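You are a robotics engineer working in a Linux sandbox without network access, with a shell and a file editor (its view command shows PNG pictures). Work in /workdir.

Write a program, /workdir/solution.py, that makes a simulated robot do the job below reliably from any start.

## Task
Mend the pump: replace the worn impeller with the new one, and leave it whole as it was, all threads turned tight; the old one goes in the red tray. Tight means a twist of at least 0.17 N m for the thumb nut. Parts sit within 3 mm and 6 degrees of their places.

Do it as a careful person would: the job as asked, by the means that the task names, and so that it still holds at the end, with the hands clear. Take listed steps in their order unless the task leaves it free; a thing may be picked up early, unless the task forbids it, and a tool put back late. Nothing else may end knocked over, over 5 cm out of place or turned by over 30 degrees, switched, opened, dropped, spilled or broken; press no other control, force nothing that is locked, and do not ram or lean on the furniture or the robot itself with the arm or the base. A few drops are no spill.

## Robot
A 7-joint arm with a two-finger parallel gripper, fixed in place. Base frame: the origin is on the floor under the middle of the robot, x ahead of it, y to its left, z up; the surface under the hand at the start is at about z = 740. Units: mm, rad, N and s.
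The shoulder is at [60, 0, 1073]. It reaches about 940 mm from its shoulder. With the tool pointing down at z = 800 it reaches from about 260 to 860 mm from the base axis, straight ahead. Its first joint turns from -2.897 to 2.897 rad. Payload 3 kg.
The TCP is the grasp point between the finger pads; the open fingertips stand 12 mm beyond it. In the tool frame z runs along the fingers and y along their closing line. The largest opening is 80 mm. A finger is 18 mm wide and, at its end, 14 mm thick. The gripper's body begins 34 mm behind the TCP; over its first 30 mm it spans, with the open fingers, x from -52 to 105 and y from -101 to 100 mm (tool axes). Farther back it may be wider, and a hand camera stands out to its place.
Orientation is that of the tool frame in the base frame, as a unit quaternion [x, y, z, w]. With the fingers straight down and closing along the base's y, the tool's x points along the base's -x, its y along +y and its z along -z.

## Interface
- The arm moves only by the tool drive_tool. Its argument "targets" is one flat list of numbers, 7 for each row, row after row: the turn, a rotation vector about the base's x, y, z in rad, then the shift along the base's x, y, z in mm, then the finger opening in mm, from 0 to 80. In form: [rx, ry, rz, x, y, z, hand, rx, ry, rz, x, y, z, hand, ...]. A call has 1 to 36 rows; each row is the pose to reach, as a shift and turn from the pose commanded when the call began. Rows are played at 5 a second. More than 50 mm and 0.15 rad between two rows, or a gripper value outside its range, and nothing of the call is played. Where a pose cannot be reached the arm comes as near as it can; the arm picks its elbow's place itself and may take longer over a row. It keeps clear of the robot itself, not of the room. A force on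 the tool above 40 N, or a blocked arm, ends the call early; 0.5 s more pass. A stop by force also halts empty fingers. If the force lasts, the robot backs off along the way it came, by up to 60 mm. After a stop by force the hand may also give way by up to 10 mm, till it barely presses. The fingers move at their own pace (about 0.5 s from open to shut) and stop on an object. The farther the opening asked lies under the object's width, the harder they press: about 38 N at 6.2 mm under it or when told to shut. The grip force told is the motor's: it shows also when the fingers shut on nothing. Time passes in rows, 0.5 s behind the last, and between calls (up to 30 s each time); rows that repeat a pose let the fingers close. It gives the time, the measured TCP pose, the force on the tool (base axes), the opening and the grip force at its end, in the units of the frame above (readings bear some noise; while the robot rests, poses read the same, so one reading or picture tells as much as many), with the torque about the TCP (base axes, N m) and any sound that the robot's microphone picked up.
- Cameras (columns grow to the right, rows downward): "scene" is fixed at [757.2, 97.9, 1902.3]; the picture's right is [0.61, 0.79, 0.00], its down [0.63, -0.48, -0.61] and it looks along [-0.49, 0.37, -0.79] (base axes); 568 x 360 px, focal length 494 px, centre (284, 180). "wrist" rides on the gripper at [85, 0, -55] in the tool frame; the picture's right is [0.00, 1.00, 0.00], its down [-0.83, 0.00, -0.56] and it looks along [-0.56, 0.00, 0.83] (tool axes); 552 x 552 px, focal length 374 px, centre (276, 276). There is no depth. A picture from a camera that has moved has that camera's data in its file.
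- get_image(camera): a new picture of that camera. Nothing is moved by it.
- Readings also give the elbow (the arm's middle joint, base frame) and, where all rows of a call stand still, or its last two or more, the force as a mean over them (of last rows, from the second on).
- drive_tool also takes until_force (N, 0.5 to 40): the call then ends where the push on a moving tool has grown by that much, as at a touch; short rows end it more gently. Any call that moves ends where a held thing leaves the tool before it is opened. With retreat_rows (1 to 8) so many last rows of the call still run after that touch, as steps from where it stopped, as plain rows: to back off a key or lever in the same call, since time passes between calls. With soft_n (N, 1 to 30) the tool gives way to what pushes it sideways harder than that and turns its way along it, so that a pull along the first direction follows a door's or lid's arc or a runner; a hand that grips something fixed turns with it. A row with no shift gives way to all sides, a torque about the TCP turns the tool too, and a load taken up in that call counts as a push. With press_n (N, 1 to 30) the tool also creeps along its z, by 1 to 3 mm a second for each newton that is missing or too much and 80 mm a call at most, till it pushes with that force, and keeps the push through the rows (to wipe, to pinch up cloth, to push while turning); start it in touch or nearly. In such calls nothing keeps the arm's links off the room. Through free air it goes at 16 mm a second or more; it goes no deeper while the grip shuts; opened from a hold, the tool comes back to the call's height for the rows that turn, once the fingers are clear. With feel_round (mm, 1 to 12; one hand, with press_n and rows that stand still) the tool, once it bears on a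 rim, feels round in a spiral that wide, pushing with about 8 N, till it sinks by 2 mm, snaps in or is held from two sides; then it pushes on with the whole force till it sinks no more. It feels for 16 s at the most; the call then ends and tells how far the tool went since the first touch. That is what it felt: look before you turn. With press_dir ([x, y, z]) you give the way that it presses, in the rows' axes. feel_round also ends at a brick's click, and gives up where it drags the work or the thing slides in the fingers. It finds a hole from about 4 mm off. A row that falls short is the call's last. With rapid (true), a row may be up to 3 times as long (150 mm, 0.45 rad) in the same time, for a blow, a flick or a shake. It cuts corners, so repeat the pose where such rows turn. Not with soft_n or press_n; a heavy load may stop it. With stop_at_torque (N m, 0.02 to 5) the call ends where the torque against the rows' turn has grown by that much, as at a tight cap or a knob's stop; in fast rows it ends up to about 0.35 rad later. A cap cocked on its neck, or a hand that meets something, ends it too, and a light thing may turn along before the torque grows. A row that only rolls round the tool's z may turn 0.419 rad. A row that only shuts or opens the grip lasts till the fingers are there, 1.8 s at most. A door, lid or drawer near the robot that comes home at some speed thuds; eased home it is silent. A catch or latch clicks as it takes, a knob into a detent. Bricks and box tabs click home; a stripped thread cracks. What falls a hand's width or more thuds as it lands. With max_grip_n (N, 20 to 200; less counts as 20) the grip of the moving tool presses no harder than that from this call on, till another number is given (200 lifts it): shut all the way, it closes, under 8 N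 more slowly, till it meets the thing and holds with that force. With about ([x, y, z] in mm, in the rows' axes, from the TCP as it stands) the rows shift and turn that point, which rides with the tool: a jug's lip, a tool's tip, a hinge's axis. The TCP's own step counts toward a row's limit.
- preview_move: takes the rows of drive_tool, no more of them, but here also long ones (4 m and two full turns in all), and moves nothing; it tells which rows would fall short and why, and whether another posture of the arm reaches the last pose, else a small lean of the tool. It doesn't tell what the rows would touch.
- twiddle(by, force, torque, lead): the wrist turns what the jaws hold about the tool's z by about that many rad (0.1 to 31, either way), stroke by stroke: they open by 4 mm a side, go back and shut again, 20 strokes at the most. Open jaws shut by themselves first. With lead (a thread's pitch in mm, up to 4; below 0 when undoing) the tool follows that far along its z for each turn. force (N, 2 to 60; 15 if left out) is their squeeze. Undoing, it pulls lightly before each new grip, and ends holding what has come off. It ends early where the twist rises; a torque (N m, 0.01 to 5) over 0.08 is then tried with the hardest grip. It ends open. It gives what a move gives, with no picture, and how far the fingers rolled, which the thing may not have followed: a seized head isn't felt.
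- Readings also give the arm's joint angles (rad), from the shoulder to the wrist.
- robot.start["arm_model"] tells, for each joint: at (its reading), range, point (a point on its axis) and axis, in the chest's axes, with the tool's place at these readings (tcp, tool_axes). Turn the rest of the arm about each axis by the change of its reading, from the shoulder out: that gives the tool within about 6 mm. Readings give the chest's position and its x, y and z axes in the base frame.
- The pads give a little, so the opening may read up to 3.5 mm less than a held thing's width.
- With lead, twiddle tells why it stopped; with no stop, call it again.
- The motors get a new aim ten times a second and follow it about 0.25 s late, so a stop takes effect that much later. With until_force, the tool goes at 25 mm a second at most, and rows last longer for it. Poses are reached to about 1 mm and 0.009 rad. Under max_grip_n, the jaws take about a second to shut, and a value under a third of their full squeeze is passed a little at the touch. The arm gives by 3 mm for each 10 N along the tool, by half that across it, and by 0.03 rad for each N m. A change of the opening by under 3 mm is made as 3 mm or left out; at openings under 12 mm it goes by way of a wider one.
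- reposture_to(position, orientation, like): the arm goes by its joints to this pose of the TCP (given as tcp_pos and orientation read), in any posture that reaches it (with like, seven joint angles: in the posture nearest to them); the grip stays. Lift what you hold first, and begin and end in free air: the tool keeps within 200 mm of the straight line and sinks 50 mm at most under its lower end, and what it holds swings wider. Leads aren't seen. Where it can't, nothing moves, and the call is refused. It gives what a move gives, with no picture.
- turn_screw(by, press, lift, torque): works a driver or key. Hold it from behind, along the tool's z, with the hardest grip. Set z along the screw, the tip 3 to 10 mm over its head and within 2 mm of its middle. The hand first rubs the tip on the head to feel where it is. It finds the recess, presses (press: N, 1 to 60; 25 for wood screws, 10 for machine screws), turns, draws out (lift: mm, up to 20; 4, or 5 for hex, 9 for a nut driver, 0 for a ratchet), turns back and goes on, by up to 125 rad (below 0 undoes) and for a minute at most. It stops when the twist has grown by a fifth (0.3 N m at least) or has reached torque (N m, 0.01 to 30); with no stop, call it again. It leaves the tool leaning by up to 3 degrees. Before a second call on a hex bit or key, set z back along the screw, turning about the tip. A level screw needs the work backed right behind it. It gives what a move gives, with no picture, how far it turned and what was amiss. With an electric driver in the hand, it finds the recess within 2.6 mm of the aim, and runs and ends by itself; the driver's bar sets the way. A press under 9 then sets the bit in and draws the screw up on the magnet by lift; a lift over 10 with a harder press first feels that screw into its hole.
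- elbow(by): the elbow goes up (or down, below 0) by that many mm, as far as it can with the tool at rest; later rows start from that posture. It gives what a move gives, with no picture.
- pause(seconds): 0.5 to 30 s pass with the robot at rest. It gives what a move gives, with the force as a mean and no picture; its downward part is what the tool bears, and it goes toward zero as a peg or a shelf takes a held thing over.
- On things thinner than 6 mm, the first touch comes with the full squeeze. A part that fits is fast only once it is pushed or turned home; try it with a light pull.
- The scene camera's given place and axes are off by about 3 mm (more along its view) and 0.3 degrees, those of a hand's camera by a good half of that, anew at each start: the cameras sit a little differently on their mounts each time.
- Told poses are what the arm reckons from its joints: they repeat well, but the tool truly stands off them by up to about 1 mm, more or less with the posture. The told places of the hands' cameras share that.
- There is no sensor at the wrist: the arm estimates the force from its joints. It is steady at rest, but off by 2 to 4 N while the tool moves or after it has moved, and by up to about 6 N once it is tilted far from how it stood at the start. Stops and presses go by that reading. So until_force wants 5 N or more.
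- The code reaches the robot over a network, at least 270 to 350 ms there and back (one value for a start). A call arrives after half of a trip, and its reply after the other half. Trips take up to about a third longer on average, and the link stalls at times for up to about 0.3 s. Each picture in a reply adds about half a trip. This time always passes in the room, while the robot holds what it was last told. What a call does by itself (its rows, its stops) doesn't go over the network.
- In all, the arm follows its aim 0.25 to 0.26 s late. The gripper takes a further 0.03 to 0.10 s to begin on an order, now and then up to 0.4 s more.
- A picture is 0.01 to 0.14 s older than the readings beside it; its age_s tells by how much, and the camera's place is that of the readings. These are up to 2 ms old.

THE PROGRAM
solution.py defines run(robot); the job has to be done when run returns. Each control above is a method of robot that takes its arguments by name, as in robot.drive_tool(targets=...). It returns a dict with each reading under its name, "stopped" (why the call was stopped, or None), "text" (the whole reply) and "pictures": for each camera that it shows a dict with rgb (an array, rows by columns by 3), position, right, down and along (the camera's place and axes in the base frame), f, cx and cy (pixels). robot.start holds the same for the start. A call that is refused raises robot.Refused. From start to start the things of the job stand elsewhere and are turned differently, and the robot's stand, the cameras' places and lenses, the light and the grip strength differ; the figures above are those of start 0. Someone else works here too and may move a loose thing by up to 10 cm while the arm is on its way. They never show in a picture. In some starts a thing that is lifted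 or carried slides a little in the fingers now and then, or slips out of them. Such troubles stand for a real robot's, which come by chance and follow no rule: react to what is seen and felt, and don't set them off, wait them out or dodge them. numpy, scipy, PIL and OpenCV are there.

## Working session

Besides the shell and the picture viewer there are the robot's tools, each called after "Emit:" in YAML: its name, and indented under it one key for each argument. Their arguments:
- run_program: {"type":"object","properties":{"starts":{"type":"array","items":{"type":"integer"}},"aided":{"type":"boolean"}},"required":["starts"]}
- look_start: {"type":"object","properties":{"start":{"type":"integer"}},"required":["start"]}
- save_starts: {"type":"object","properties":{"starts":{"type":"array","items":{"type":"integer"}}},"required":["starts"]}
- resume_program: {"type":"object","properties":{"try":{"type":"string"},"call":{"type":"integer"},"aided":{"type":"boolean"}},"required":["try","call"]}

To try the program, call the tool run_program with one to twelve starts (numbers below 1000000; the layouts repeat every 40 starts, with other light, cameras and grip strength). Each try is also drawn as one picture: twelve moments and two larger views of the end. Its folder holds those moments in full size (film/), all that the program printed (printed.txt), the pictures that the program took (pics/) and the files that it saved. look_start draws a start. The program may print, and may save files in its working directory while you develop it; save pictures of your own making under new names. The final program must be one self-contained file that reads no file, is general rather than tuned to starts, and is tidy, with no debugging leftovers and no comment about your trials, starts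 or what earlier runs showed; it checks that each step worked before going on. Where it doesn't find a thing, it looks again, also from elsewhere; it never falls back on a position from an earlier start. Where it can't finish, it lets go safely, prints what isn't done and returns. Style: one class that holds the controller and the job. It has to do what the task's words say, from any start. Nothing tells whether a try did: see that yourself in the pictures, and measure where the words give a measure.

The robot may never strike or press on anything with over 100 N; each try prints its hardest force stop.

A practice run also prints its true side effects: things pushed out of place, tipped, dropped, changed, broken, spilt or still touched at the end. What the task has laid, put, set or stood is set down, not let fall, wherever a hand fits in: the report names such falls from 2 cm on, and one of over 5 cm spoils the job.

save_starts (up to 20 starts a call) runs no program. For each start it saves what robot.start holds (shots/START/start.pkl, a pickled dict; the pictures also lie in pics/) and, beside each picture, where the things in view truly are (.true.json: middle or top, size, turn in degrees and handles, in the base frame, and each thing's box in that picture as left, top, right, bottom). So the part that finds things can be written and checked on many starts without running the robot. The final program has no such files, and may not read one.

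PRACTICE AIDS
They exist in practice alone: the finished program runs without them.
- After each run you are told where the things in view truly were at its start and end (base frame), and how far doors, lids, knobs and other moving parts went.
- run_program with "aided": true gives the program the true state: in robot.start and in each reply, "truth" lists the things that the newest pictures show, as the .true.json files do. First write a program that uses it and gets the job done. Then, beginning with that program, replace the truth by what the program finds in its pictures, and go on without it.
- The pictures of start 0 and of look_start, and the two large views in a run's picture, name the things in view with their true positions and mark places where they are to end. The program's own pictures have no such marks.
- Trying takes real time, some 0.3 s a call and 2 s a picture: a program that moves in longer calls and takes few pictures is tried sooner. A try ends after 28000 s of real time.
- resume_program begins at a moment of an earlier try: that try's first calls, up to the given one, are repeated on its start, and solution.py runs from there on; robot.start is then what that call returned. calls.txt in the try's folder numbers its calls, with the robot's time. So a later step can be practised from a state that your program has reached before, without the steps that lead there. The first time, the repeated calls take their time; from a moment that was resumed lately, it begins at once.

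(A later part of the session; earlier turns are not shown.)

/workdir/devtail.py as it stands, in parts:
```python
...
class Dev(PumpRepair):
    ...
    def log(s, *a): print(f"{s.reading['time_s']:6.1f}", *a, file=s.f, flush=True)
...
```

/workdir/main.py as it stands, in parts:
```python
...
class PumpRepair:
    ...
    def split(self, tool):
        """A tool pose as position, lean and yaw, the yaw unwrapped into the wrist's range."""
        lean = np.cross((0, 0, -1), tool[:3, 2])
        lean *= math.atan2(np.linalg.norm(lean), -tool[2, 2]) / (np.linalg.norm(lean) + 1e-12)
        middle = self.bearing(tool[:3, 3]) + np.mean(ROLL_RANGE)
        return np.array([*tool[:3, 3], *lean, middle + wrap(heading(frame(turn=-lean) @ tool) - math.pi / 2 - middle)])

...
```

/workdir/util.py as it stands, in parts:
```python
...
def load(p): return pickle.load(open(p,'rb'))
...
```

Emit:
run_program:
  starts: [216,217,218,219,220,221,222,223,224,225,226,227]
  aided: true

```text
start 216: the program ran to its end; ended at 762 s after 340 calls; force stops 0; side effects: none; picture: runs/038_start216/film.png
truly, at the start (base frame, mm): pump motor middle [38.0, 617.0, 806.0], turned 22.0 degrees; pump seal middle [38.0, 617.0, 808.0], turned 22.0 degrees; new impeller middle [247.0, 617.0, 761.0], turned -17.0 degrees; pump housing middle [42.0, 606.0, 839.0], turned 22.0 degrees; thumb nut middle [-7.0, 599.0, 856.0], turned 22.0 degrees; thumb nut middle [82.0, 635.0, 856.0], turned 22.0 degrees; red tray top [337.0, 594.0, 753.0], turned 14.0 degrees; drain pump board middle [93.0, 695.0, 744.0], turned 2.0 degrees
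truly, at the end (base frame, mm): pump motor middle [40.0, 615.0, 806.0], turned 21.0 degrees; pump seal middle [40.0, 615.0, 808.0], turned 21.0 degrees; pump housing middle [45.0, 605.0, 839.0], turned 21.0 degrees; thumb nut middle [-5.0, 598.0, 856.0], turned -11.0 degrees; thumb nut middle [85.0, 633.0, 856.0], turned 110.0 degrees; worn impeller middle [338.0, 596.0, 765.0], turned 0.0 degrees; red tray top [337.0, 594.0, 753.0], turned 14.0 degrees; drain pump board middle [93.0, 695.0, 744.0], turned 2.0 degrees
The pump is mended.

start 217: the program ran to its end; ended at 800 s after 362 calls; force stops 0; side effects: none; picture: runs/038_start217/film.png
truly, at the start (base frame, mm): pump motor middle [395.0, 553.0, 806.0], turned -70.0 degrees; pump seal middle [395.0, 553.0, 808.0], turned -70.0 degrees; new impeller middle [544.0, 427.0, 761.0], turned 50.0 degrees; pump housing middle [384.0, 549.0, 839.0], turned -70.0 degrees; thumb nut middle [378.0, 598.0, 856.0], turned -70.0 degrees; thumb nut middle [412.0, 508.0, 856.0], turned -70.0 degrees; red tray top [677.0, 313.0, 753.0], turned -131.0 degrees
truly, at the end (base frame, mm): pump motor middle [396.0, 553.0, 806.0], turned -71.0 degrees; pump seal middle [397.0, 553.0, 808.0], turned -71.0 degrees; pump housing middle [386.0, 549.0, 839.0], turned -71.0 degrees; thumb nut middle [381.0, 599.0, 856.0], turned -134.0 degrees; thumb nut middle [412.0, 508.0, 856.0], turned -131.0 degrees; worn impeller middle [679.0, 314.0, 765.0], turned -15.0 degrees; red tray top [677.0, 313.0, 753.0], turned -131.0 degrees; drain pump board middle [514.0, 536.0, 744.0], turned -41.0 degrees
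The pump is mended.

start 218: the program ran to its end; ended at 945 s after 441 calls; force stops 0; side effects: none; picture: runs/038_start218/film.png
truly, at the start (base frame, mm): pump motor middle [840.0, -49.0, 806.0], turned -54.0 degrees; pump seal middle [840.0, -49.0, 808.0], turned -54.0 degrees; new impeller middle [688.0, 35.0, 761.0], turned 19.0 degrees; pump housing middle [830.0, -56.0, 839.0], turned -54.0 degrees; thumb nut middle [812.0, -10.0, 856.0], turned -54.0 degrees; thumb nut middle [868.0, -88.0, 856.0], turned -54.0 degrees; red tray top [714.0, -240.0, 753.0], turned 75.0 degrees
truly, at the end (base frame, mm): pump motor middle [833.0, -50.0, 806.0], turned -56.0 degrees; pump seal middle [833.0, -50.0, 808.0], turned -56.0 degrees; pump housing middle [823.0, -56.0, 839.0], turned -56.0 degrees; thumb nut middle [806.0, -10.0, 856.0], turned -61.0 degrees; thumb nut middle [860.0, -90.0, 856.0], turned -75.0 degrees; worn impeller middle [715.0, -241.0, 765.0], turned -124.0 degrees; red tray top [714.0, -240.0, 753.0], turned 75.0 degrees; drain pump board middle [794.0, -48.0, 744.0], turned -92.0 degrees; tray middle [714.0, -240.0, 760.0], turned 165.0 degrees
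595 s: stopped in row 4: the held thing left the tool; the commanded pose is now the measured one
The pump is mended.

start 219: the program ran to its end; ended at 818 s after 369 calls; force stops 0; side effects: none; picture: runs/038_start219/film.png
truly, at the start (base frame, mm): pump motor middle [725.0, 63.0, 806.0], turned -85.0 degrees; pump seal middle [725.0, 63.0, 808.0], turned -85.0 degrees; new impeller middle [642.0, -104.0, 761.0], turned -119.0 degrees; pump housing middle [713.0, 62.0, 839.0], turned -85.0 degrees; thumb nut middle [720.0, 111.0, 856.0], turned -85.0 degrees; thumb nut middle [729.0, 15.0, 856.0], turned -85.0 degrees; red tray top [719.0, -333.0, 753.0], turned 177.0 degrees
truly, at the end (base frame, mm): pump motor middle [723.0, 61.0, 806.0], turned -87.0 degrees; pump seal middle [724.0, 61.0, 808.0], turned -87.0 degrees; pump housing middle [711.0, 60.0, 839.0], turned -87.0 degrees; thumb nut middle [721.0, 109.0, 856.0], turned -89.0 degrees; thumb nut middle [726.0, 13.0, 856.0], turned -50.0 degrees; worn impeller middle [720.0, -335.0, 765.0], turned -62.0 degrees; red tray top [719.0, -333.0, 753.0], turned 177.0 degrees; drain pump board middle [792.0, -67.0, 744.0], turned -93.0 degrees
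281 s: stopped in row 1: the held thing left the tool; the commanded pose is now the measured one
The pump is mended.

start 220: the program ran to its end; ended at 816 s after 365 calls; force stops 0; side effects: none; picture: runs/038_start220/film.png
truly, at the start (base frame, mm): pump motor middle [41.0, 614.0, 806.0], turned -9.0 degrees; pump seal middle [41.0, 614.0, 808.0], turned -9.0 degrees; new impeller middle [186.0, 557.0, 761.0], turned -120.0 degrees; pump housing middle [39.0, 602.0, 839.0], turned -9.0 degrees; thumb nut middle [-6.0, 622.0, 856.0], turned -9.0 degrees; thumb nut middle [89.0, 607.0, 856.0], turned -9.0 degrees; red tray top [307.0, 609.0, 753.0], turned 171.0 degrees; tray middle [307.0, 609.0, 760.0], turned -99.0 degrees; drain pump board middle [60.0, 689.0, 744.0], turned -1.0 degrees
truly, at the end (base frame, mm): pump motor middle [41.0, 615.0, 806.0], turned -9.0 degrees; pump seal middle [41.0, 615.0, 808.0], turned -9.0 degrees; pump housing middle [39.0, 603.0, 839.0], turned -9.0 degrees; thumb nut middle [-6.0, 622.0, 856.0], turned -114.0 degrees; thumb nut middle [89.0, 607.0, 856.0], turned -90.0 degrees; worn impeller middle [308.0, 609.0, 765.0], turned -20.0 degrees; red tray top [307.0, 609.0, 753.0], turned 171.0 degrees; drain pump board middle [60.0, 689.0, 744.0], turned -1.0 degrees; tray middle [307.0, 609.0, 760.0], turned -99.0 degrees
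The pump is mended.

start 221: the program ran to its end; ended at 787 s after 349 calls; force stops 0; side effects: none; picture: runs/038_start221/film.png
truly, at the start (base frame, mm): pump motor middle [75.0, 631.0, 806.0], turned 34.0 degrees; pump seal middle [75.0, 631.0, 808.0], turned 34.0 degrees; new impeller middle [416.0, 591.0, 761.0], turned 141.0 degrees; pump housing middle [81.0, 621.0, 839.0], turned 34.0 degrees; thumb nut middle [35.0, 604.0, 856.0], turned 34.0 degrees; thumb nut middle [114.0, 658.0, 856.0], turned 34.0 degrees; red tray top [255.0, 600.0, 753.0], turned -109.0 degrees
truly, at the end (base frame, mm): pump motor middle [74.0, 629.0, 806.0], turned 34.0 degrees; pump seal middle [74.0, 629.0, 808.0], turned 34.0 degrees; pump housing middle [80.0, 619.0, 839.0], turned 33.0 degrees; thumb nut middle [34.0, 603.0, 856.0], turned -88.0 degrees; thumb nut middle [114.0, 656.0, 856.0], turned -149.0 degrees; worn impeller middle [256.0, 601.0, 765.0], turned 20.0 degrees; red tray top [255.0, 600.0, 753.0], turned -109.0 degrees; tray middle [255.0, 600.0, 760.0], turned -19.0 degrees; drain pump board middle [193.0, 709.0, 744.0], turned 1.0 degrees
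The pump is mended.

start 222: the program ran to its end; ended at 897 s after 391 calls; force stops 0; side effects: none; picture: runs/038_start222/film.png
truly, at the start (base frame, mm): pump motor middle [162.0, 694.0, 806.0], turned 27.0 degrees; pump seal middle [162.0, 694.0, 808.0], turned 27.0 degrees; new impeller middle [330.0, 705.0, 761.0], turned 109.0 degrees; pump housing middle [167.0, 683.0, 839.0], turned 27.0 degrees; thumb nut middle [119.0, 672.0, 856.0], turned 27.0 degrees; thumb nut middle [205.0, 716.0, 856.0], turned 27.0 degrees; red tray top [462.0, 748.0, 753.0], turned -87.0 degrees
truly, at the end (base frame, mm): pump motor middle [164.0, 697.0, 806.0], turned 26.0 degrees; pump seal middle [164.0, 697.0, 808.0], turned 26.0 degrees; pump housing middle [169.0, 686.0, 839.0], turned 26.0 degrees; thumb nut middle [121.0, 675.0, 856.0], turned -63.0 degrees; thumb nut middle [207.0, 718.0, 856.0], turned 39.0 degrees; worn impeller middle [455.0, 737.0, 765.0], turned 46.0 degrees; red tray top [462.0, 748.0, 753.0], turned -87.0 degrees; drain pump board middle [189.0, 796.0, 744.0], turned 3.0 degrees
594 s: stopped in row 3: the held thing left the tool; the commanded pose is now the measured one
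The pump is mended.

start 223: the program ran to its end; ended at 810 s after 356 calls; force stops 0; side effects: none; picture: runs/038_start223/film.png
truly, at the start (base frame, mm): pump motor middle [43.0, 744.0, 806.0], turned -17.0 degrees; pump seal middle [43.0, 744.0, 808.0], turned -17.0 degrees; new impeller middle [208.0, 592.0, 761.0], turned -1.0 degrees; pump housing middle [39.0, 732.0, 839.0], turned -17.0 degrees; thumb nut middle [-3.0, 758.0, 856.0], turned -17.0 degrees; thumb nut middle [89.0, 730.0, 856.0], turned -17.0 degrees; red tray top [382.0, 674.0, 753.0], turned -91.0 degrees; tray middle [382.0, 674.0, 760.0], turned -1.0 degrees; drain pump board middle [113.0, 739.0, 744.0], turned -1.0 degrees
truly, at the end (base frame, mm): pump motor middle [42.0, 741.0, 806.0], turned -16.0 degrees; pump seal middle [42.0, 741.0, 808.0], turned -16.0 degrees; pump housing middle [38.0, 730.0, 839.0], turned -16.0 degrees; thumb nut middle [-4.0, 754.0, 856.0], turned -122.0 degrees; thumb nut middle [88.0, 728.0, 856.0], turned -123.0 degrees; worn impeller middle [384.0, 676.0, 765.0], turned 18.0 degrees; red tray top [382.0, 674.0, 753.0], turned -91.0 degrees; drain pump board middle [113.0, 739.0, 744.0], turned -1.0 degrees
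The pump is mended.

start 224: the program ran to its end; ended at 805 s after 374 calls; force stops 0; side effects: none; picture: runs/038_start224/film.png
truly, at the start (base frame, mm): pump motor middle [92.0, 608.0, 806.0], turned 28.0 degrees; new impeller middle [258.0, 583.0, 761.0], turned -139.0 degrees; pump housing middle [97.0, 597.0, 839.0], turned 28.0 degrees; thumb nut middle [49.0, 585.0, 856.0], turned 28.0 degrees; thumb nut middle [134.0, 630.0, 856.0], turned 28.0 degrees; red tray top [393.0, 624.0, 753.0], turned -92.0 degrees
truly, at the end (base frame, mm): pump motor middle [80.0, 614.0, 806.0], turned 9.0 degrees; pump seal middle [80.0, 614.0, 808.0], turned 9.0 degrees; pump housing middle [82.0, 602.0, 839.0], turned 9.0 degrees; thumb nut middle [33.0, 606.0, 856.0], turned 31.0 degrees; thumb nut middle [128.0, 621.0, 856.0], turned 22.0 degrees; worn impeller middle [396.0, 627.0, 765.0], turned 13.0 degrees; red tray top [393.0, 624.0, 753.0], turned -92.0 degrees; drain pump board middle [126.0, 695.0, 744.0], turned -2.0 degrees
23 s: the views of the pump don't agree
47 s: the views of the pump don't agree
The pump is mended.

start 225: the program ran to its end; ended at 747 s after 345 calls; force stops 0; side effects: none; picture: runs/038_start225/film.png
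truly, at the start (base frame, mm): pump motor middle [667.0, 135.0, 806.0], turned -68.0 degrees; pump seal middle [667.0, 135.0, 808.0], turned -68.0 degrees; new impeller middle [625.0, -116.0, 761.0], turned 147.0 degrees; pump housing middle [656.0, 130.0, 839.0], turned -68.0 degrees; thumb nut middle [649.0, 179.0, 856.0], turned -68.0 degrees; thumb nut middle [685.0, 90.0, 856.0], turned -68.0 degrees; red tray top [655.0, -270.0, 753.0], turned -179.0 degrees; tray middle [655.0, -270.0, 760.0], turned -89.0 degrees; drain pump board middle [712.0, 1.0, 744.0], turned -89.0 degrees
truly, at the end (base frame, mm): pump motor middle [668.0, 136.0, 806.0], turned -69.0 degrees; pump seal middle [668.0, 135.0, 808.0], turned -69.0 degrees; pump housing middle [657.0, 132.0, 839.0], turned -69.0 degrees; thumb nut middle [651.0, 180.0, 856.0], turned 163.0 degrees; thumb nut middle [685.0, 91.0, 856.0], turned -136.0 degrees; worn impeller middle [656.0, -272.0, 765.0], turned -72.0 degrees; red tray top [655.0, -270.0, 753.0], turned -179.0 degrees; drain pump board middle [712.0, 1.0, 744.0], turned -89.0 degrees
The pump is mended.

start 226: the program ran to its end; ended at 765 s after 340 calls; force stops 0; side effects: none; picture: runs/038_start226/film.png
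truly, at the start (base frame, mm): pump motor middle [110.0, 714.0, 806.0], turned -45.0 degrees; new impeller middle [361.0, 567.0, 761.0], turned -150.0 degrees; pump housing middle [101.0, 705.0, 839.0], turned -45.0 degrees; thumb nut middle [76.0, 748.0, 856.0], turned -45.0 degrees; thumb nut middle [144.0, 680.0, 856.0], turned -45.0 degrees; red tray top [429.0, 652.0, 753.0], turned -93.0 degrees; drain pump board middle [177.0, 685.0, 744.0], turned 2.0 degrees
truly, at the end (base frame, mm): pump motor middle [109.0, 715.0, 806.0], turned -47.0 degrees; pump seal middle [109.0, 715.0, 808.0], turned -47.0 degrees; pump housing middle [100.0, 707.0, 839.0], turned -47.0 degrees; thumb nut middle [76.0, 750.0, 856.0], turned -6.0 degrees; thumb nut middle [142.0, 680.0, 856.0], turned -2.0 degrees; worn impeller middle [431.0, 653.0, 765.0], turned 18.0 degrees; red tray top [429.0, 652.0, 753.0], turned -93.0 degrees; drain pump board middle [177.0, 686.0, 744.0], turned 2.0 degrees
The pump is mended.

start 227: the program ran to its end; ended at 895 s after 381 calls; force stops 0; side effects: none; picture: runs/038_start227/film.png
truly, at the start (base frame, mm): pump motor middle [497.0, 515.0, 806.0], turned -48.0 degrees; pump seal middle [497.0, 515.0, 808.0], turned -48.0 degrees; new impeller middle [545.0, 374.0, 761.0], turned 177.0 degrees; pump housing middle [488.0, 507.0, 839.0], turned -48.0 degrees; thumb nut middle [465.0, 551.0, 856.0], turned -48.0 degrees; thumb nut middle [529.0, 479.0, 856.0], turned -48.0 degrees; red tray top [658.0, 325.0, 753.0], turned 105.0 degrees
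truly, at the end (base frame, mm): pump motor middle [494.0, 515.0, 806.0], turned -49.0 degrees; pump seal middle [494.0, 515.0, 808.0], turned -49.0 degrees; pump housing middle [485.0, 507.0, 839.0], turned -50.0 degrees; thumb nut middle [463.0, 551.0, 856.0], turned 147.0 degrees; thumb nut middle [525.0, 478.0, 856.0], turned -50.0 degrees; worn impeller middle [658.0, 327.0, 765.0], turned 34.0 degrees; red tray top [658.0, 325.0, 753.0], turned 105.0 degrees; drain pump board middle [594.0, 495.0, 744.0], turned -45.0 degrees; tray middle [658.0, 325.0, 760.0], turned -165.0 degrees
The pump is mended.
```

```bash
cd /workdir && cut -c1-200 runs/038_start224/log.txt | grep -v "^.......   drive {'max_grip" | head -70; grep -h felt runs/038_*/log.txt
```

```text
   0.0 STEP find_pump
   3.7 LOOK 1 [97.7, 518.6, 1078.5] w 79.9
   3.7    search pump [0.68] [ 93.28 612.19 747.48] tilt 0 err [ 1.28  4.19 -1.52] -0.1 0
   7.9 LOOK 2 [85.2, 462.3, 1079.4] w 79.9
   7.9    match pump 0.71 [ 92.91 612.11 747.46] tilt 0 err [ 0.91  4.11 -1.54] -0.1 0
  13.1 LOOK 3 [92.6, 612.2, 932.1] w 79.9
  18.2 LOOK 4 [92.9, 612.2, 932.8] w 79.9
  23.4 LOOK 5 [93.1, 611.7, 932.3] w 79.9
  23.4 RECOVER None
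  31.5 LOOK 6 [85.0, 462.7, 1079.5] w 79.9
  31.5    match pump 0.72 [ 93.01 612.22 747.4 ] tilt 0 err [ 1.01  4.22 -1.6 ] -0.1 0
  36.8 LOOK 7 [92.8, 612.2, 932.7] w 79.9
  41.9 LOOK 8 [93.0, 612.5, 932.2] w 79.9
  46.9 LOOK 9 [93.0, 612.3, 932.8] w 79.9
  46.9 RECOVER None
  56.7 LOOK 10 [84.9, 462.2, 1078.0] w 79.9
  56.7    match pump 0.72 [ 92.89 612.16 747.38] tilt 0 err [ 0.89  4.16 -1.62] -0.1 0
  62.0 LOOK 11 [92.5, 612.4, 932.8] w 79.9
  67.0 LOOK 12 [93.0, 612.2, 932.6] w 79.9
  72.1 LOOK 13 [92.8, 612.3, 932.4] w 79.9
  80.0    drive {'until_force': 5} [93.4, 608.5, 880.1] aim [ 92.79 608.69 871.13] F [-0.1, -0.4, -0.4] Tz 0.12 w 12.0 0.0 q7 -0.559 stopped in row 6: the force on the tool changed by 
  82.7    felt 1.97 board seen 748.13
  82.7    mount [ 0.86 -1.03 -2.99] [ 1.12 -2.39 -1.78] board 750.1 wood [ 0.09 -0.14]
  82.7 STEP survey
  86.7 LOOK 14 [218.8, 430.8, 1080.5] w 79.7
  86.7    search new impeller [0.66] [259.44 583.16 749.67] tilt 0 err [1.44 0.16 0.67] 178.7 0
  90.5 LOOK 15 [85.0, 458.6, 1080.0] w 79.7
  94.0 LOOK 16 [-52.4, 446.1, 1079.9] w 79.7
  94.0 STEP remove_nut left nut
  98.0 LOOK 17 [50.6, 586.0, 901.3] w 35.8
  98.0    match pump 0.76 [ 92.15 608.93 749.99] tilt 0 err [0.15 0.93 0.99] 0.0 0
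  98.0    match left nut 0.72 [ 49.7  586.14 849.66] tilt 0 err [0.7  1.14 0.66] 0.0 0
 104.1 LOOK 18 [49.6, 586.9, 900.4] w 32.8
 104.1    match pump 0.75 [ 93.16 608.14 749.64] tilt 0 err [1.16 0.14 0.64] -0.0 0
 104.1    match left nut 0.69 [ 50.44 585.32 849.26] tilt 0 err [1.44 0.32 0.26] -0.0 0
 107.0    drive {'until_force': 10} [50.3, 584.1, 865.2] aim [ 50.44 585.32 866.47] F [-1.1, 0.5, -0.8] Tz 0.15 w 32.8 0.1 q7 1.457  
 184.9 LOOK 19 [49.8, 584.6, 909.1] w 40.7
 184.9    match pump 0.76 [ 93.36 607.23 749.75] tilt 0 err [2.36 0.23 0.75] -0.5 0
 184.9    match left nut 0.8 [ 50.79 584.35 855.17] tilt 0 err [1.79 0.35 0.17] 128.5 0
 188.5    drive {'until_force': 10} [50.9, 584.3, 868.9] aim [ 50.73 584.34 868.67] F [-0.7, 0.3, 0.2] Tz 0.0 w 40.7 0.1 q7 1.134  
 191.4    drive {'until_force': 7} [51.1, 584.5, 874.5] aim [ 50.73 584.34 874.67] F [0.0, 0.3, -2.1] Tz -0.14 w 24.2 40.4 q7 1.138  
 194.0 LOOK 20 [51.1, 584.3, 881.5] w 24.2
 194.0    grasp left nut 0.74 [ 0.96 -0.43 12.65] tilt 0.004 err [ 1.35 -0.34  0.85] 129.2 0
 194.0    match pump 0.74 [ 93.19 607.1  750.28] tilt 0 err [2.19 0.1  1.28] -0.6 0
 206.9 LOOK 21 [236.1, 698.5, 784.9] w 24.1
 206.9    grasp left nut 0.75 [ 0.35  0.19 12.88] tilt 0.006 err [0.36 0.24 1.02] 127.8 0
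 211.3    drive {'until_force': 5} [236.7, 699.1, 762.9] aim [236.59 698.9  756.98] F [0.2, -0.1, -0.8] Tz -0.06 w 24.1 40.1 q7 -1.621 stopped in row 10: the force on the tool changed b 
 215.3 LOOK 22 [236.5, 698.4, 802.4] w 37.1
 215.3    match left nut 0.77 [237.04 699.27 749.98] tilt 0 err [1.04 0.27 0.98] 127.2 0
 215.3 STEP remove_nut right nut
 221.1 LOOK 23 [134.8, 630.6, 902.0] w 37.1
 221.1    match pump 0.77 [ 91.97 607.74 749.71] tilt 0 err [0.97 0.74 0.71] -0.3 0
 221.1    match right nut 0.69 [134.07 630.68 849.56] tilt 0 err [1.07 0.68 0.56] -0.3 0
 227.6 LOOK 24 [134.3, 631.0, 900.1] w 34.2
 227.6    match pump 0.74 [ 92.25 606.32 749.95] tilt 0 err [ 1.25 -0.68  0.95] -0.5 0
 227.6    match right nut 0.78 [134.47 629.33 849.78] tilt 0 err [ 1.47 -0.67  0.78] -0.5 0
 230.6    drive {'until_force': 10} [134.8, 629.1, 866.5] aim [134.47 629.33 866.88] F [0.2, 1.2, 0.0] Tz 0.09 w 34.2 0.1 q7 1.436  
 308.5 LOOK 25 [134.0, 629.1, 909.1] w 40.7
 308.5    match pump 0.74 [ 91.84 605.31 750.1 ] tilt 0 err [ 0.84 -0.69  1.1 ] 0.2 0
 308.5    match right nut 0.85 [134.52 628.72 856.54] tilt 0 err [ 0.52 -0.28  1.54] 134.2 0
 312.0    drive {'until_force': 10} [135.3, 628.3, 870.5] aim [134.52 628.74 870.04] F [-0.6, 1.6, -0.3] Tz -0.01 w 40.7 0.0 q7 0.998  
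 314.9    drive {'until_force': 7} [134.7, 628.7, 876.6] aim [134.52 628.74 876.04] F [-0.6, -0.4, -1.0] Tz -0.09 w 23.7 39.9 q7 0.986  
 317.4 LOOK 26 [135.2, 628.0, 882.8] w 23.7
 317.4    grasp right nut 0.72 [ 0.37 -0.2  14.23] tilt 0.001 err [ 0.94 -0.25  1.57] 136.3 0
 317.4    match pump 0.75 [ 92.39 605.22 750.04] tilt 0 err [ 0.39 -0.78  1.04] 0.0 0
 324.6 LOOK 27 [-42.2, 708.2, 786.2] w 23.7
 324.6    grasp right nut 0.78 [ 0.32 -0.51 14.26] tilt 0.005 err [0.88 0.67 0.93] 136.8 1
 328.9    drive {'until_force': 5} [-43.0, 709.0, 764.2] aim [-42.34 708.18 758.37] F [0.5, -1.0, 0.1] Tz 0.06 w 23.7 40.4 q7 0.728 stopped in row 9: the force on the tool changed by 
 333.0 LOOK 28 [-42.8, 708.7, 804.3] w 36.7
 333.0    match right nut 0.76 [-42.74 708.65 749.93] tilt 0 err [1.26 0.65 0.93] 137.2 0
  36.0    felt 3.44 board seen 746.46
  32.4    felt -3.55 board seen 752.65
  38.9    felt -0.18 board seen 750.18
  34.5    felt 1.26 board seen 748.24
  33.2    felt 0.29 board seen 748.91
  44.6    felt 3.27 board seen 745.83
  38.8    felt -3.54 board seen 752.34
  33.4    felt 1.75 board seen 746.95
  82.7    felt 1.97 board seen 748.13
  32.9    felt 0.55 board seen 748.15
  32.8    felt 1.16 board seen 747.64
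  33.7    felt 0.55 board seen 747.85
```

View /workdir/runs/038_start224/film.png

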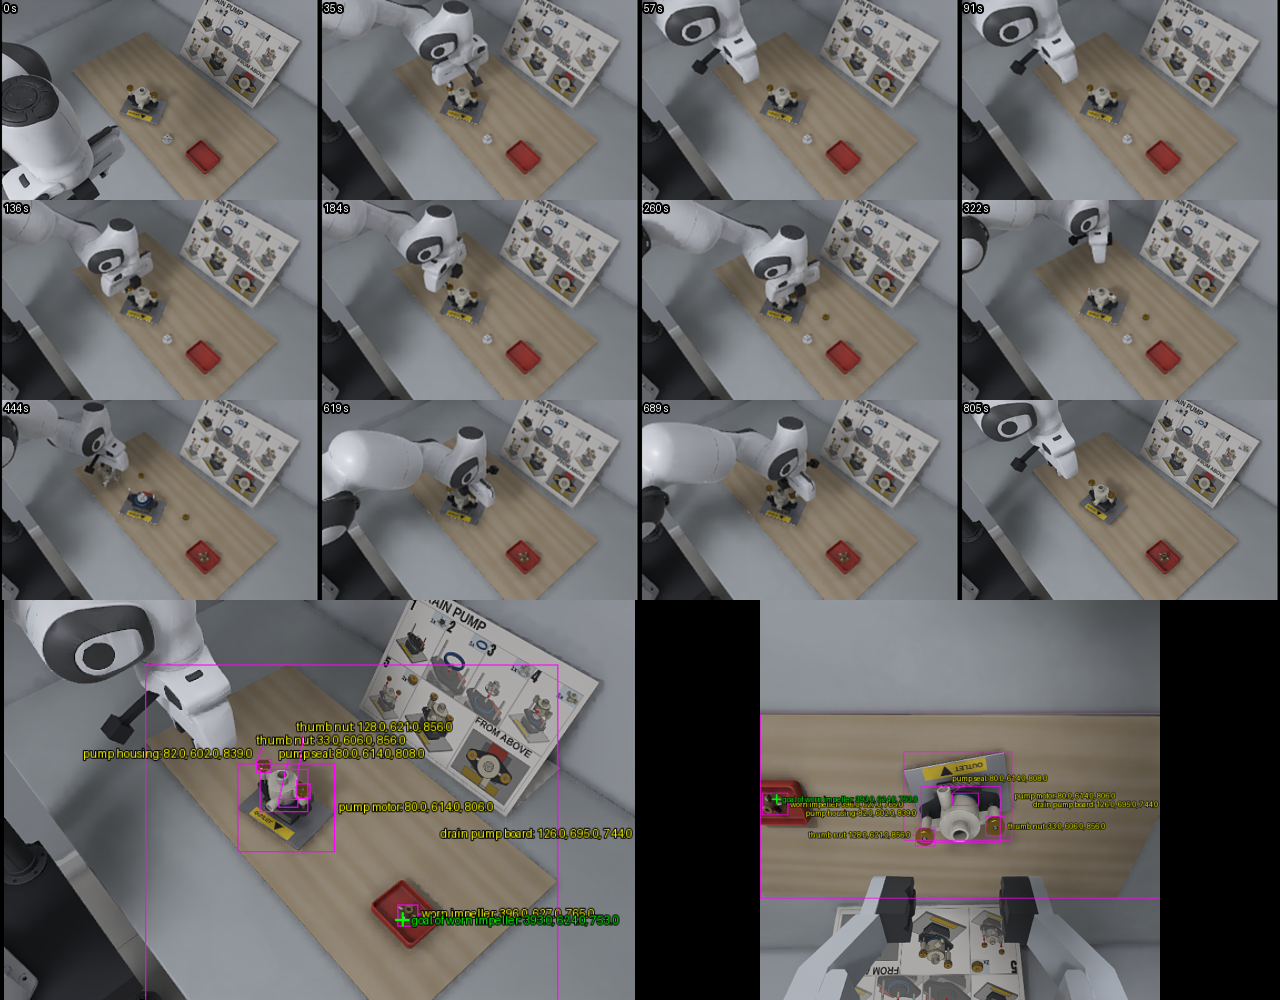

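```bash
cd /workdir && cut -c1-220 runs/038_start224/log.txt | awk '$1>640' | grep -v LOOK | head -90
```

```text
 640.9    drive {'max_grip_n': 20} [134.7, 625.9, 866.7] aim [134.59 626.13 866.54] F [-0.8, -0.3, -0.3] Tz -0.13 w 32.8 0.1 q7 -2.873  
 648.3    drive {'max_grip_n': 20} [134.9, 626.2, 866.1] aim [134.59 626.13 866.54] F [-1.7, 0.6, -1.2] Tz -0.07 w 32.9 0.0 q7 -2.88  
 655.7    match pump 0.79 [ 92.02 604.66 749.76] tilt 0 err [1.02 0.66 0.76] 0.1 0
 655.7    match right nut 0.76 [134.82 626.69 851.04] tilt 0 err [0.82 0.69 1.04] 143.1 0
 655.7 STEP tighten
 662.8    match pump 0.77 [ 91.88 603.37 749.75] tilt 0 err [ 0.88 -0.63  0.75] -0.3 0
 662.8    match right nut 0.88 [135.03 625.2  851.05] tilt 0 err [ 1.03 -0.8   1.05] 142.7 0
 665.7    drive {'until_force': 10} [134.8, 625.5, 866.0] aim [135.03 625.2  866.62] F [-0.6, 0.5, -0.9] Tz 0.12 w 32.9 0.1 q7 -2.868  
 672.9    drive {'max_grip_n': 38} [135.1, 625.7, 866.0] aim [135.03 625.2  866.62] F [-0.5, 0.6, -2.4] Tz -0.13 w 32.8 0.2 q7 -2.878  
 676.7    match pump 0.75 [ 92.02 603.55 749.28] tilt 0 err [ 0.02 -0.45  0.28] 0.0 0
 676.7    match left nut 0.89 [ 49.05 582.09 850.83] tilt 0 err [ 0.05 -0.91  0.83] 136.0 0
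 679.6    drive {'until_force': 10} [48.5, 581.3, 866.7] aim [ 49.05 582.09 866.27] F [-0.7, -0.5, -1.9] Tz 0.03 w 32.8 0.1 q7 -2.859  
 686.9    drive {'max_grip_n': 38} [49.2, 582.0, 866.9] aim [ 49.05 582.09 866.27] F [0.1, 0.4, -0.9] Tz -0.03 w 32.8 0.1 q7 -2.859  
 690.7    match pump 0.77 [ 91.47 602.2  749.28] tilt 0 err [ 0.47 -0.8   0.28] -0.1 0
 690.7    match right nut 0.89 [134.92 623.6  849.82] tilt 0 err [ 0.92 -0.4  -0.18] 56.9 0
 693.5    drive {'until_force': 10} [134.3, 623.6, 866.0] aim [134.92 623.6  866.16] F [-0.6, 1.0, -1.2] Tz 0.1 w 32.8 0.1 q7 -2.88  
 700.6    drive {'max_grip_n': 38} [134.2, 624.0, 866.3] aim [134.92 623.6  866.16] F [-0.3, 0.0, -2.0] Tz -0.05 w 33.0 0.1 q7 -2.88  
 704.5    match pump 0.74 [ 92.08 601.83 749.21] tilt 0 err [ 1.08 -1.17  0.21] -0.1 0
 704.5    match left nut 0.91 [ 48.67 581.4  850.18] tilt 0 err [ 0.67 -0.6   0.18] 47.9 0
 707.5    drive {'until_force': 10} [49.2, 581.5, 866.7] aim [ 48.67 581.4  866.2 ] F [-0.2, -0.9, -1.0] Tz 0.06 w 33.0 0.1 q7 -2.859  
 714.7    drive {'max_grip_n': 38} [49.2, 581.2, 866.5] aim [ 48.67 581.4  866.2 ] F [-1.4, 0.8, -1.4] Tz -0.13 w 32.8 0.0 q7 -2.862  
 718.5    match pump 0.77 [ 91.33 601.46 749.38] tilt 0 err [ 0.33 -1.54  0.38] -0.2 0
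 718.5    match right nut 0.9 [134.73 623.13 849.59] tilt 0 err [ 0.73 -0.87  0.59] -28.2 0
 721.5    drive {'until_force': 10} [134.2, 623.3, 866.0] aim [134.73 623.13 866.3 ] F [-1.3, -0.3, -0.3] Tz -0.05 w 32.8 0.1 q7 -2.871  
 728.7    drive {'max_grip_n': 38} [133.4, 622.7, 865.7] aim [134.73 623.13 866.3 ] F [-2.5, -0.3, -0.8] Tz -0.04 w 33.7 1.1 q7 -2.878  
 732.7    NOMATCH pump 0.03  [ 90.71 603.16 749.39] err [ 10.71 -10.84   0.39] 16.3 0
 732.7    search pump [0.64] [ 81.05 613.05 748.63] tilt 0 err [ 1.05 -0.95 -0.37] 0.1 0
 736.6    match pump 0.75 [ 81.3  613.11 748.62] tilt 0 err [ 1.3  -0.89 -0.38] 0.5 0
 736.6    match left nut 0.9 [ 33.49 605.77 849.18] tilt 0 err [ 0.49 -0.23  0.18] -45.5 0
 739.4    drive {'until_force': 10} [33.9, 605.8, 865.6] aim [ 33.49 605.77 865.43] F [-2.1, 0.7, -0.6] Tz 0.13 w 33.3 0.0 q7 -2.854  
 746.7    drive {'max_grip_n': 38} [34.2, 605.8, 865.8] aim [ 33.49 605.77 865.43] F [0.0, 0.5, -1.4] Tz -0.04 w 32.6 0.2 q7 -2.845  
 755.5    match pump 0.71 [ 81.34 615.1  748.96] tilt 0 err [ 1.34  1.1  -0.04] 0.2 0
 755.5    match left nut 0.72 [ 33.59 607.36 849.25] tilt 0 err [0.59 1.36 0.25] -21.8 0
 759.5    match pump 0.76 [ 80.74 614.87 749.14] tilt 0 err [0.74 0.87 0.14] 0.2 0
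 759.5    match left nut 0.75 [ 33.19 607.08 849.4 ] tilt 0 err [0.19 1.08 0.4 ] -21.8 0
 762.3    drive {'until_force': 10} [33.6, 607.0, 866.4] aim [ 33.19 607.08 865.92] F [-0.2, 1.4, -1.2] Tz -0.01 w 35.6 0.0 q7 -0.649  
 762.3    twiddle {'by': 3, 'force': 40, 'torque': 0.25, 'lead': 1.0} the twist at the wrist rose to the torque asked for [-0.01, -0.05, 0.0] 0.0, 1073.0] chest axes: [[1.0, 0.0, 0.0], [0.0, 1.0, 0.0], [0.0, 0.0, 1.0]] f
 774.7    twist left nut True
 778.9    match pump 0.74 [ 80.9  614.4  749.42] tilt 0 err [0.9  0.4  0.42] 0.3 0
 778.9    match right nut 0.72 [128.52 621.99 849.89] tilt 0 err [0.52 0.99 0.89] -12.7 0
 782.7    match pump 0.73 [ 80.56 614.48 749.62] tilt 0 err [0.56 0.48 0.62] 0.4 0
 782.7    match right nut 0.74 [128.05 622.23 849.57] tilt 0 err [0.05 1.23 0.57] -12.6 0
 785.6    drive {'until_force': 10} [128.1, 623.0, 867.2] aim [128.05 622.23 866.71] F [-0.7, 1.0, -2.4] Tz 0.01 w 33.5 0.1 q7 -0.681  
 785.6    twiddle {'by': 3, 'force': 40, 'torque': 0.25, 'lead': 1.0} the twist at the wrist rose to the torque asked for [0.07, 0.0, -0.03] 0.0, 1073.0] chest axes: [[1.0, 0.0, 0.0], [0.0, 1.0, 0.0], [0.0, 0.0, 1.0]] fi
 799.1    twist right nut True
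 799.1 STEP put_pump_back
 799.1 STEP withdraw
 799.1 RECOVER None
```

```bash
cd /workdir && cat rj.py dbg.py util.py | head -90; grep -h "mount" runs/0{24,25,38}_*/log.txt | cut -c1-120
```

```text
from main import *
import util,glob,sys,dbg
np.set_printoptions(precision=2,suppress=True,linewidth=200)
class R:
    Refused=KeyError
    def pause(s,seconds): return s.d
    def get_image(s,camera): return s.d
def job(run,n):
    d,st=util.load(f'runs/{run}/v{n:03d}.pkl')
    r=R(); r.start=util.start(int(run.split('start')[1])%40); r.d=d
    j=PumpRepair(r)
    for k,v in st.items(): setattr(j,k,v)
    v=j.look(); j.truth=d.get('truth') or []
    return j,v
from main import *
def draw(view,solids,others=(),scale=2,box=None,centre=None):
    _,uv,_,_=visible_edges(view,solids,others)
    im=cv2.resize(view['rgb'].astype(np.uint8),None,fx=scale,fy=scale,interpolation=cv2.INTER_CUBIC)
    for u in (uv+.5)*scale-.5: cv2.circle(im,tuple(np.round(u*16).astype(int)),16,(255,0,255),-1,cv2.LINE_AA,4)
    if box:
        c=(uv.min(0)+uv.max(0))/2*scale; im=cv2.getRectSubPix(im,(box,box),(float(c[0]),float(c[1])))
    return np.ascontiguousarray(im[::-1,::-1])
import pickle,numpy as np,cv2,json
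def ray(c,u,v):
    d=np.array(c['along'])+np.array(c['right'])*(u-c['cx'])/c['f']+np.array(c['down'])*(v-c['cy'])/c['f']; return d
def hit(c,u,v,z):
    d=ray(c,u,v); p=np.array(c['position']); return p+d*(z-p[2])/d[2]
def proj(c,P):
    d=np.array(P,float)-np.array(c['position']); z=d@np.array(c['along'])
    return np.stack([c['cx']+c['f']*(d@np.array(c['right']))/z, c['cy']+c['f']*(d@np.array(c['down']))/z],-1)
def start(s): return pickle.load(open(f'/workdir/shots/{s}/start.pkl','rb'))
def things(s,cam='scene'): return json.load(open(f'/workdir/shots/{s}/pics/000_{cam}.true.json'))['things']
def load(p): return pickle.load(open(p,'rb'))
def sheet(ims,path,cols,labels=None):
    h=max(i.shape[0] for i in ims); w=max(i.shape[1] for i in ims); out=[]
    for k,i in enumerate(ims):
        o=np.zeros((h,w,3),np.uint8); o[:i.shape[0],:i.shape[1]]=i[:,:,::-1] if i.ndim==3 else i[:,:,None]
        if labels: cv2.putText(o,str(labels[k]),(4,16),0,0.55,(0,255,255),1,cv2.LINE_AA)
        out.append(o)
    while len(out)%cols: out.append(out[0]*0)
    cv2.imwrite(path,np.vstack([np.hstack(out[i:i+cols]) for i in range(0,len(out),cols)]))
  36.3    mount [ 0.21 -0.57 -0.36] [-0.26 -0.71  1.36] board 748.3332149115612 wood [ 0.1  -0.16]
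  27.1    mount [0.94 1.27 0.97] [3.28 0.64 1.93] board 750.3702175068179 wood [ 0.06 -0.12]
  25.2    mount [-0.54 -1.01 -0.45] [ 0.86 -5.7   0.75] board 749.6044140586386 wood [ 0.08 -0.17]
  27.1    mount [ 0.66 -0.28  0.19] [-1.98 -1.33 -1.32] board 748.5609331790847 wood [ 0.06 -0.13]
  36.1    mount [-1.65  0.18  0.13] [-0.12 -3.51 -1.12] board 747.5673794462281 wood [ 0.09 -0.15]
  35.3    mount [-1.21  0.6   0.77] [ 1.11 -2.18 -3.53] board 748.2728560714089 wood [ 0.07 -0.16]
  38.7    mount [ 0.51  0.12 -0.09] [ 2.11 -0.99 -0.69] board 749.3563698270142 wood [ 0.07 -0.1 ]
  26.8    mount [-1.03  0.72  0.99] [ 0.27  0.83 -1.07] board 747.8691425270487 wood [ 0.1  -0.18]
  27.1    mount [ 0.59 -0.77 -0.38] [ 1.26  0.41 -2.49] board 748.4662808941076 wood [ 0.12 -0.19]
  25.8    mount [-2.82 -0.6  -0.37] [ 4.87 -0.11 -0.05] board 748.7951993445812 wood [ 0.09 -0.16]
  25.5    mount [2.25 0.87 0.65] [1.11 2.47 2.91] board 749.2475083476154 wood [ 0.1  -0.14]
  25.4    mount [ 2.07 -0.69 -0.29] [0.39 0.94 4.65] board 745.9080642801384 wood [ 0.15 -0.2 ]
  25.4    mount [ 0.96 -0.52 -0.3 ] [3.04 1.4  1.97] board 749.781121295527 wood [ 0.14 -0.25]
  27.0    mount [-0.52 -0.88 -0.52] [ 0.4  -6.2   0.75] board 749.8559623222822 wood [ 0.08 -0.17]
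  26.1    mount [-0.37  1.24  1.04] [ 1.51 -0.31  3.22] board 747.3006906560166 wood [ 0.12 -0.19]
  35.2    mount [-1.09  0.59  0.48] [ 0.72 -2.56 -4.24] board 748.5707211198679 wood [ 0.07 -0.16]
  25.5    mount [ 1.21 -0.9  -0.27] [ 1.03  1.4  -0.32] board 749.5537402772015 wood [ 0.13 -0.23]
  24.9    mount [ 0.47 -0.66 -0.5 ] [-1.12  0.43  1.35] board 749.8626705033874 wood [ 0.17 -0.22]
  25.0    mount [-0.88  0.17  0.3 ] [ 2.13 -0.63  1.2 ] board 751.151436917959 wood [ 0.15 -0.17]
  26.1    mount [ 0.46 -0.54 -0.73] [ 1.88  0.88 -4.12] board 748.6965699499996 wood [ 0.12 -0.19]
  25.6    mount [-2.72 -0.61 -0.33] [ 5.19 -0.44 -0.53] board 748.7436724960398 wood [ 0.09 -0.16]
  26.8    mount [-0.25 -2.29 -1.08] [-0.43  1.44  0.04] board 745.617300968151 wood [ 0.11 -0.17]
  36.0    mount [ 0.52  1.08 -3.38] [-1.   -3.63 -1.49] board 749.9 wood [ 0.13 -0.21]
  32.4    mount [ 1.29 -0.79  3.95] [-0.87  2.57 -1.31] board 749.1 wood [ 0.11 -0.18]
  38.9    mount [-0.35 -0.16  0.22] [ 3.61  1.74 -1.95] board 750.0 wood [ 0.07 -0.18]
  34.5    mount [-0.18  0.04 -1.47] [ 4.39 -1.77  1.19] board 749.5 wood [ 0.07 -0.14]
  33.2    mount [1.05 1.11 0.51] [4.11 0.45 1.32] board 749.2 wood [ 0.05 -0.15]
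  44.6    mount [-1.39  1.89 -2.58] [ 0.07  0.7  -1.25] board 749.1 wood [ 0.08 -0.18]
  38.8    mount [0.64 0.1  4.27] [ 2.59  2.57 -2.2 ] board 748.8 wood [ 0.08 -0.17]
  33.4    mount [-1.85  0.79 -1.45] [-0.91 -0.18  2.01] board 748.7 wood [ 0.11 -0.19]
  82.7    mount [ 0.86 -1.03 -2.99] [ 1.12 -2.39 -1.78] board 750.1 wood [ 0.09 -0.14]
  32.9    mount [-1.42 -0.47 -1.08] [-2.18 -1.6  -0.75] board 748.7 wood [ 0.22 -0.23]
  32.8    mount [ 1.44  0.76 -0.9 ] [3.22 3.3  0.64] board 748.8 wood [ 0.1  -0.17]
  33.7    mount [ 1.08 -0.33 -0.95] [ 0.51 -0.69 -0.45] board 748.4 wood [ 0.12 -0.18]
```

```bash
cd /workdir && grep -n "stop_at_torque" *.py | cut -c1-220 | head; ls runs | cut -d_ -f1 | uniq -c | tr '\n' ' '; cat > ev10.py <<'E'
import glob,util,numpy as np,re
for run in sorted(glob.glob('runs/02[45]_*')+glob.glob('runs/03[89]_*')+glob.glob('runs/04*')):
    L=open(run+'/log.txt').read().split('\n')
    i=[k for k,l in enumerate(L) if 'STEP tighten' in l]
    if not i: continue
    ns=[int(l.split()[2]) for l in L[i[0]:] if 'LOOK' in l]
    out=[];g=[l for l in L if "{'until_force': 7}" in l]
    for n in ns:
        d,st=util.load(f'{run}/v{n:03d}.pkl')
        p=[t for t in d.get('truth') or [] if t['name']=='pump motor']
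        if p: out.append(p[0]['yaw'])
    print(run[5:],'grip',g[0].split(' w ')[1].split()[1] if g else '',[int(o-out[0]) for o in out])
E
python ev10.py
```

```text
base7.py:44:                if not {'until_force','stop_at_torque','press_n'}&set(kw): raise RuntimeError(s.last['stopped'])
e7.py:44:                if not {'until_force','stop_at_torque','press_n'}&set(kw): raise RuntimeError(s.last['stopped'])
e8.py:10:        s.last=robot.drive_tool(targets=[float(v) for i in range(n) for v in [0,0,d*(i+1)/n,0,0,0,s.w]],**({'stop_at_torque':T} if T else {}))
lib.py:26:                if 'until_force' not in kw and 'stop_at_torque' not in kw and 'press_n' not in kw: raise RuntimeError(s.last['text'])
      1 002       1 004       1 005       1 006       1 007       4 008       4 009       1 010       6 011       1 012       3 013       4 014       5 015      12 018       2 019       6 020       2 021       4 022       2 023      10 024      12 025       1 026       1 027       1 028       1 029       1 030       1 031       1 032       1 033       1 034       1 035       1 036       1 037      12 038 024_start0 grip 38.2 [0, -1, -1, -1, -1, -1, -1, -1, -1, -1]
024_start10 grip 39.0 [0, 0, 0, 0, 0, 0, 0, 0, 0, 0]
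024_start14 grip 32.9 [0, 0, 0, 0, -1, -2, -2, -2, -2, -2, -2, -2, -2, -2]
024_start15 grip 43.0 [0, 0, 0, 0, -1, -1, -1, -1, -1, -1, -1, -1, -1, -1]
024_start22 grip 43.7 [0, 0, -2, -2, -3, -3, -3, -3, -3]
024_start3 grip 35.0 [0, 0, 0, 0, -1, -1, -2, -2, -2, -2, -2, -2, -2, -2, -2, -2, -2]
024_start39 grip 42.5 [0, 0, 0, 0, 0, 0, 0, 0, 0, 0]
024_start7 grip 35.5 [0, 0, 0, 0, 0, 0, -4, -4, -3, -3]
025_start1 grip 32.8 [0, 0, 1, 1, 0, -1, -1, -1, -1, -1]
025_start12 grip 36.7 [0, 0, 0, 0, 0, -1, -1, -1, -1, -1]
025_start13 grip 39.6 [0, 0, 0, 1, 1, 1, -1, -1, -1, -1, -1, -1]
025_start2 grip 39.3 [0, 0, 0, 0, 0, 0, 0, 0, 0, 0]
025_start5 grip 33.0 [0, 0, 0, -1, -2, -2, -4, -4, -4, -4, -5, -7, -7, -8, -9, -10, -10, -9, -9, -11, -11, -12, -13, -14, -14, -14, -14, -14, -15, -18, -19, -20, -20, -20, -20, -20, -20, -21, -17, -17, -17, -17, -17, -17, -17, -17, -17, -17]
025_start6 grip 37.9 [0, 0, 0, 0, 0, 0, 0, 0, 0, 0]
025_start7 grip 34.7 [0, 0, 1, 1, 1, 1, -1, -1, -1, -1, -1]
038_start216 grip 33.0 [0, -1, -1, -1, -1, -1, -2, -2, -2, -2]
038_start217 grip 34.3 [0, 1, 0, 0, 0, 0, -1, -1, -1, -1]
038_start218 grip 44.0 [0, 0, 0, 0, 0, 0, 0, 0, 0, 0, 0, -1]
038_start219 grip 41.2 [0, 0, 0, 0, 0, 0, 0, 0, 0, 0]
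038_start220 grip 44.2 [0, 0, 0, 0, 0, 0, 0, 0, 0, 0]
038_start221 grip 35.3 [0, 0, 0, 0, -1, -1, -1, -1, -1, -1]
038_start222 grip 38.9 [0, 0, -1, -1, -2, -2, -2, -2, -3, -3, -3]
038_start223 grip 40.9 [0, 0, 0, 0, 0, 0, 0, 0, 0, 0]
038_start224 grip 40.4 [0, 0, -1, -1, -1, -18, -18, -18, -18, -18, -18]
038_start225 grip 37.0 [0, 0, 0, 0, -1, -1, -1, -1, -1, -1]
038_start226 grip 41.2 [0, 0, 0, 0, -1, -1, -2, -2, -2, -2]
038_start227 grip 36.7 [0, 0, 0, 0, 0, 0, 0, 0, 0, 0, 0]
```

```bash
cd /workdir && cat e8.py; ls runs/010*; cat runs/010*/printed.txt | cut -c1-200 | head -70; grep -n "drive_tool" runs/038_start224/calls.txt | awk -F: '$0 ~ / 72[0-9]\./' | cut -c1-200; tail -50 runs/038_start224/calls.txt | head -14 | cut -c1-160
```

```text
def run(robot):
    np.set_printoptions(precision=2,suppress=True,linewidth=200)
    s=X(robot); s.begin()
    def tr(tag):
        r=robot.get_image(camera='wrist'); s.upd(r); n=s.near(s.p[:2]); l=s.last
        s.log(tag,'t',l['time_s'],'yaw %.1f'%math.degrees(s.yaw),'Tz',l['torque'][2],'F',l['ft_force'],'gf',l['finger_force'],'nut',n['centre'][2],n['yaw'],'pump',s.T['pump motor']['yaw'],'h',s.T['pump housing']['centre'][2],s.T['pump housing']['tilt'],(l['stopped'] or '')[:60],[ (k,l[k]) for k in l if 'sound' in k or 'heard' in k])
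    def creep(d,T,rate=0.05):
        n=min(36,math.ceil(abs(d)/rate)); y=s.yaw
        s.last=robot.drive_tool(targets=[float(v) for i in range(n) for v in [0,0,d*(i+1)/n,0,0,0,s.w]],**({'stop_at_torque':T} if T else {}))
        if s.last['stopped']: s.sync()
        else: s.yaw+=d; s.R=s.ori(s.yaw,s.lean)
        tr('creep %.2f T=%s rate %.2f moved %.3f'%(d,T,rate,s.yaw-y))
    P=[s.c+k*48*unit(s.py) for k in (1,-1)]
    s.go([*P[0],905],s.az+1.5,w=34)
    for T in (0.05,0.1,0.15,0.2):
        for rate in (0.03,0.1):
            creep(-1,T,rate); s.go(yaw=s.az+1.5)
    s.go([*P[0],865],step=15); s.go(w=10,hold=1,max_grip_n=60); tr('grip')
    for T in (0.1,0.15,0.2,0.25,0.3): creep(-0.6,T,0.03); s.go(w=33,hold=1); tr(' open'); s.go(w=10,hold=1); tr(' shut')
    s.go(w=33,hold=1); s.go([*P[0],865],s.az-1.5)
    for k in range(1): s.stroke(4.4,0); tr('undone')
    s.go([*P[0],900]); s.go([*P[1],900]); s.go([*P[1],865],step=15); s.go(w=10,hold=1); tr('grip B')
    for k in range(6): creep(0.1,None)
    creep(2.4,None,0.3); tr('B loose')
    for k in range(10): creep(-0.3,None,0.1)
    s.go(w=33,hold=1); s.go([*P[1],900]); s.go([*P[0],900],s.az+2.9); s.go([*P[0],865],step=15); s.go(w=10,hold=1); tr('grip A')
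    creep(-3,None,0.3)
    for k in range(8): creep(-0.2,None,0.1)
    s.go(w=33,hold=1); s.go(yaw=s.az+2); s.go(w=10,hold=1)
    for k in range(8): creep(-0.2,None,0.1)
    s.go(w=33,hold=1); s.up()
calls.txt
film
film.png
my_mast0.pkl
my_mast1.pkl
my_mast2.pkl
pics
printed.txt
solution.py
 t 3.3 p [250.2, 480.4, 1349.9] cmd [ 250.  480. 1350.] q [0.708, -0.706, 0.002, -0.002] F [-0.3, -0.8, -1.0] T [-0.04, 0.14, -0.19] w 80.0 gf 0.1 j [1.279, -0.033, -0.08, 1.382, -0.007, 1.791, -0.377
 t 6.4 p [250.2, 480.0, 1350.0] cmd [ 250.  480. 1350.] q [0.996, -0.087, 0.001, 0.001] F [-1.0, 0.2, 0.3] T [0.04, -0.17, -0.15] w 80.0 gf 0.1 j [1.253, -0.031, -0.058, 1.379, -0.003, 1.796, -1.772]
 t 8.5 p [239.5, 464.9, 1387.0] cmd [ 230.  450. 1420.] q [0.959, 0.104, -0.253, 0.079] F [-1.2, 0.9, -3.1] T [-0.15, 0.1, -0.28] w 80.0 gf 0.1 j [1.037, 0.541, -0.093, 0.419, 0.607, 2.574, -1.958]
 t 10.3 p [239.5, 456.4, 1394.0] cmd [ 230.  400. 1500.] q [0.959, 0.1, -0.255, 0.078] F [-1.5, -0.5, -2.0] T [-0.12, 0.17, -0.21] w 80.0 gf 0.1 j [1.025, 0.522, -0.086, 0.431, 0.613, 2.583, -1.948]
 t 13.4 p [308.8, 255.8, 1393.9] cmd [ 300.  200. 1500.] q [0.958, -0.107, -0.266, 0.02] F [-0.8, 0.3, -1.1] T [-0.17, 0.19, -0.24] w 80.0 gf 0.1 j [0.949, -0.208, -0.312, 1.44, 0.363, 2.295, -2.075]
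339:339 721.5 s drive_tool
340:340 728.7 s drive_tool
341:341 729.9 s drive_tool
325 690.7 s pause
326 691.0 s get_image
327 693.5 s drive_tool
328 700.6 s drive_tool
329 701.6 s drive_tool
330 703.1 s drive_tool
331 704.5 s pause
332 704.9 s get_image
333 707.5 s drive_tool
334 714.7 s drive_tool
335 715.7 s drive_tool
336 717.2 s drive_tool
337 718.5 s pause
338 718.8 s get_image
```

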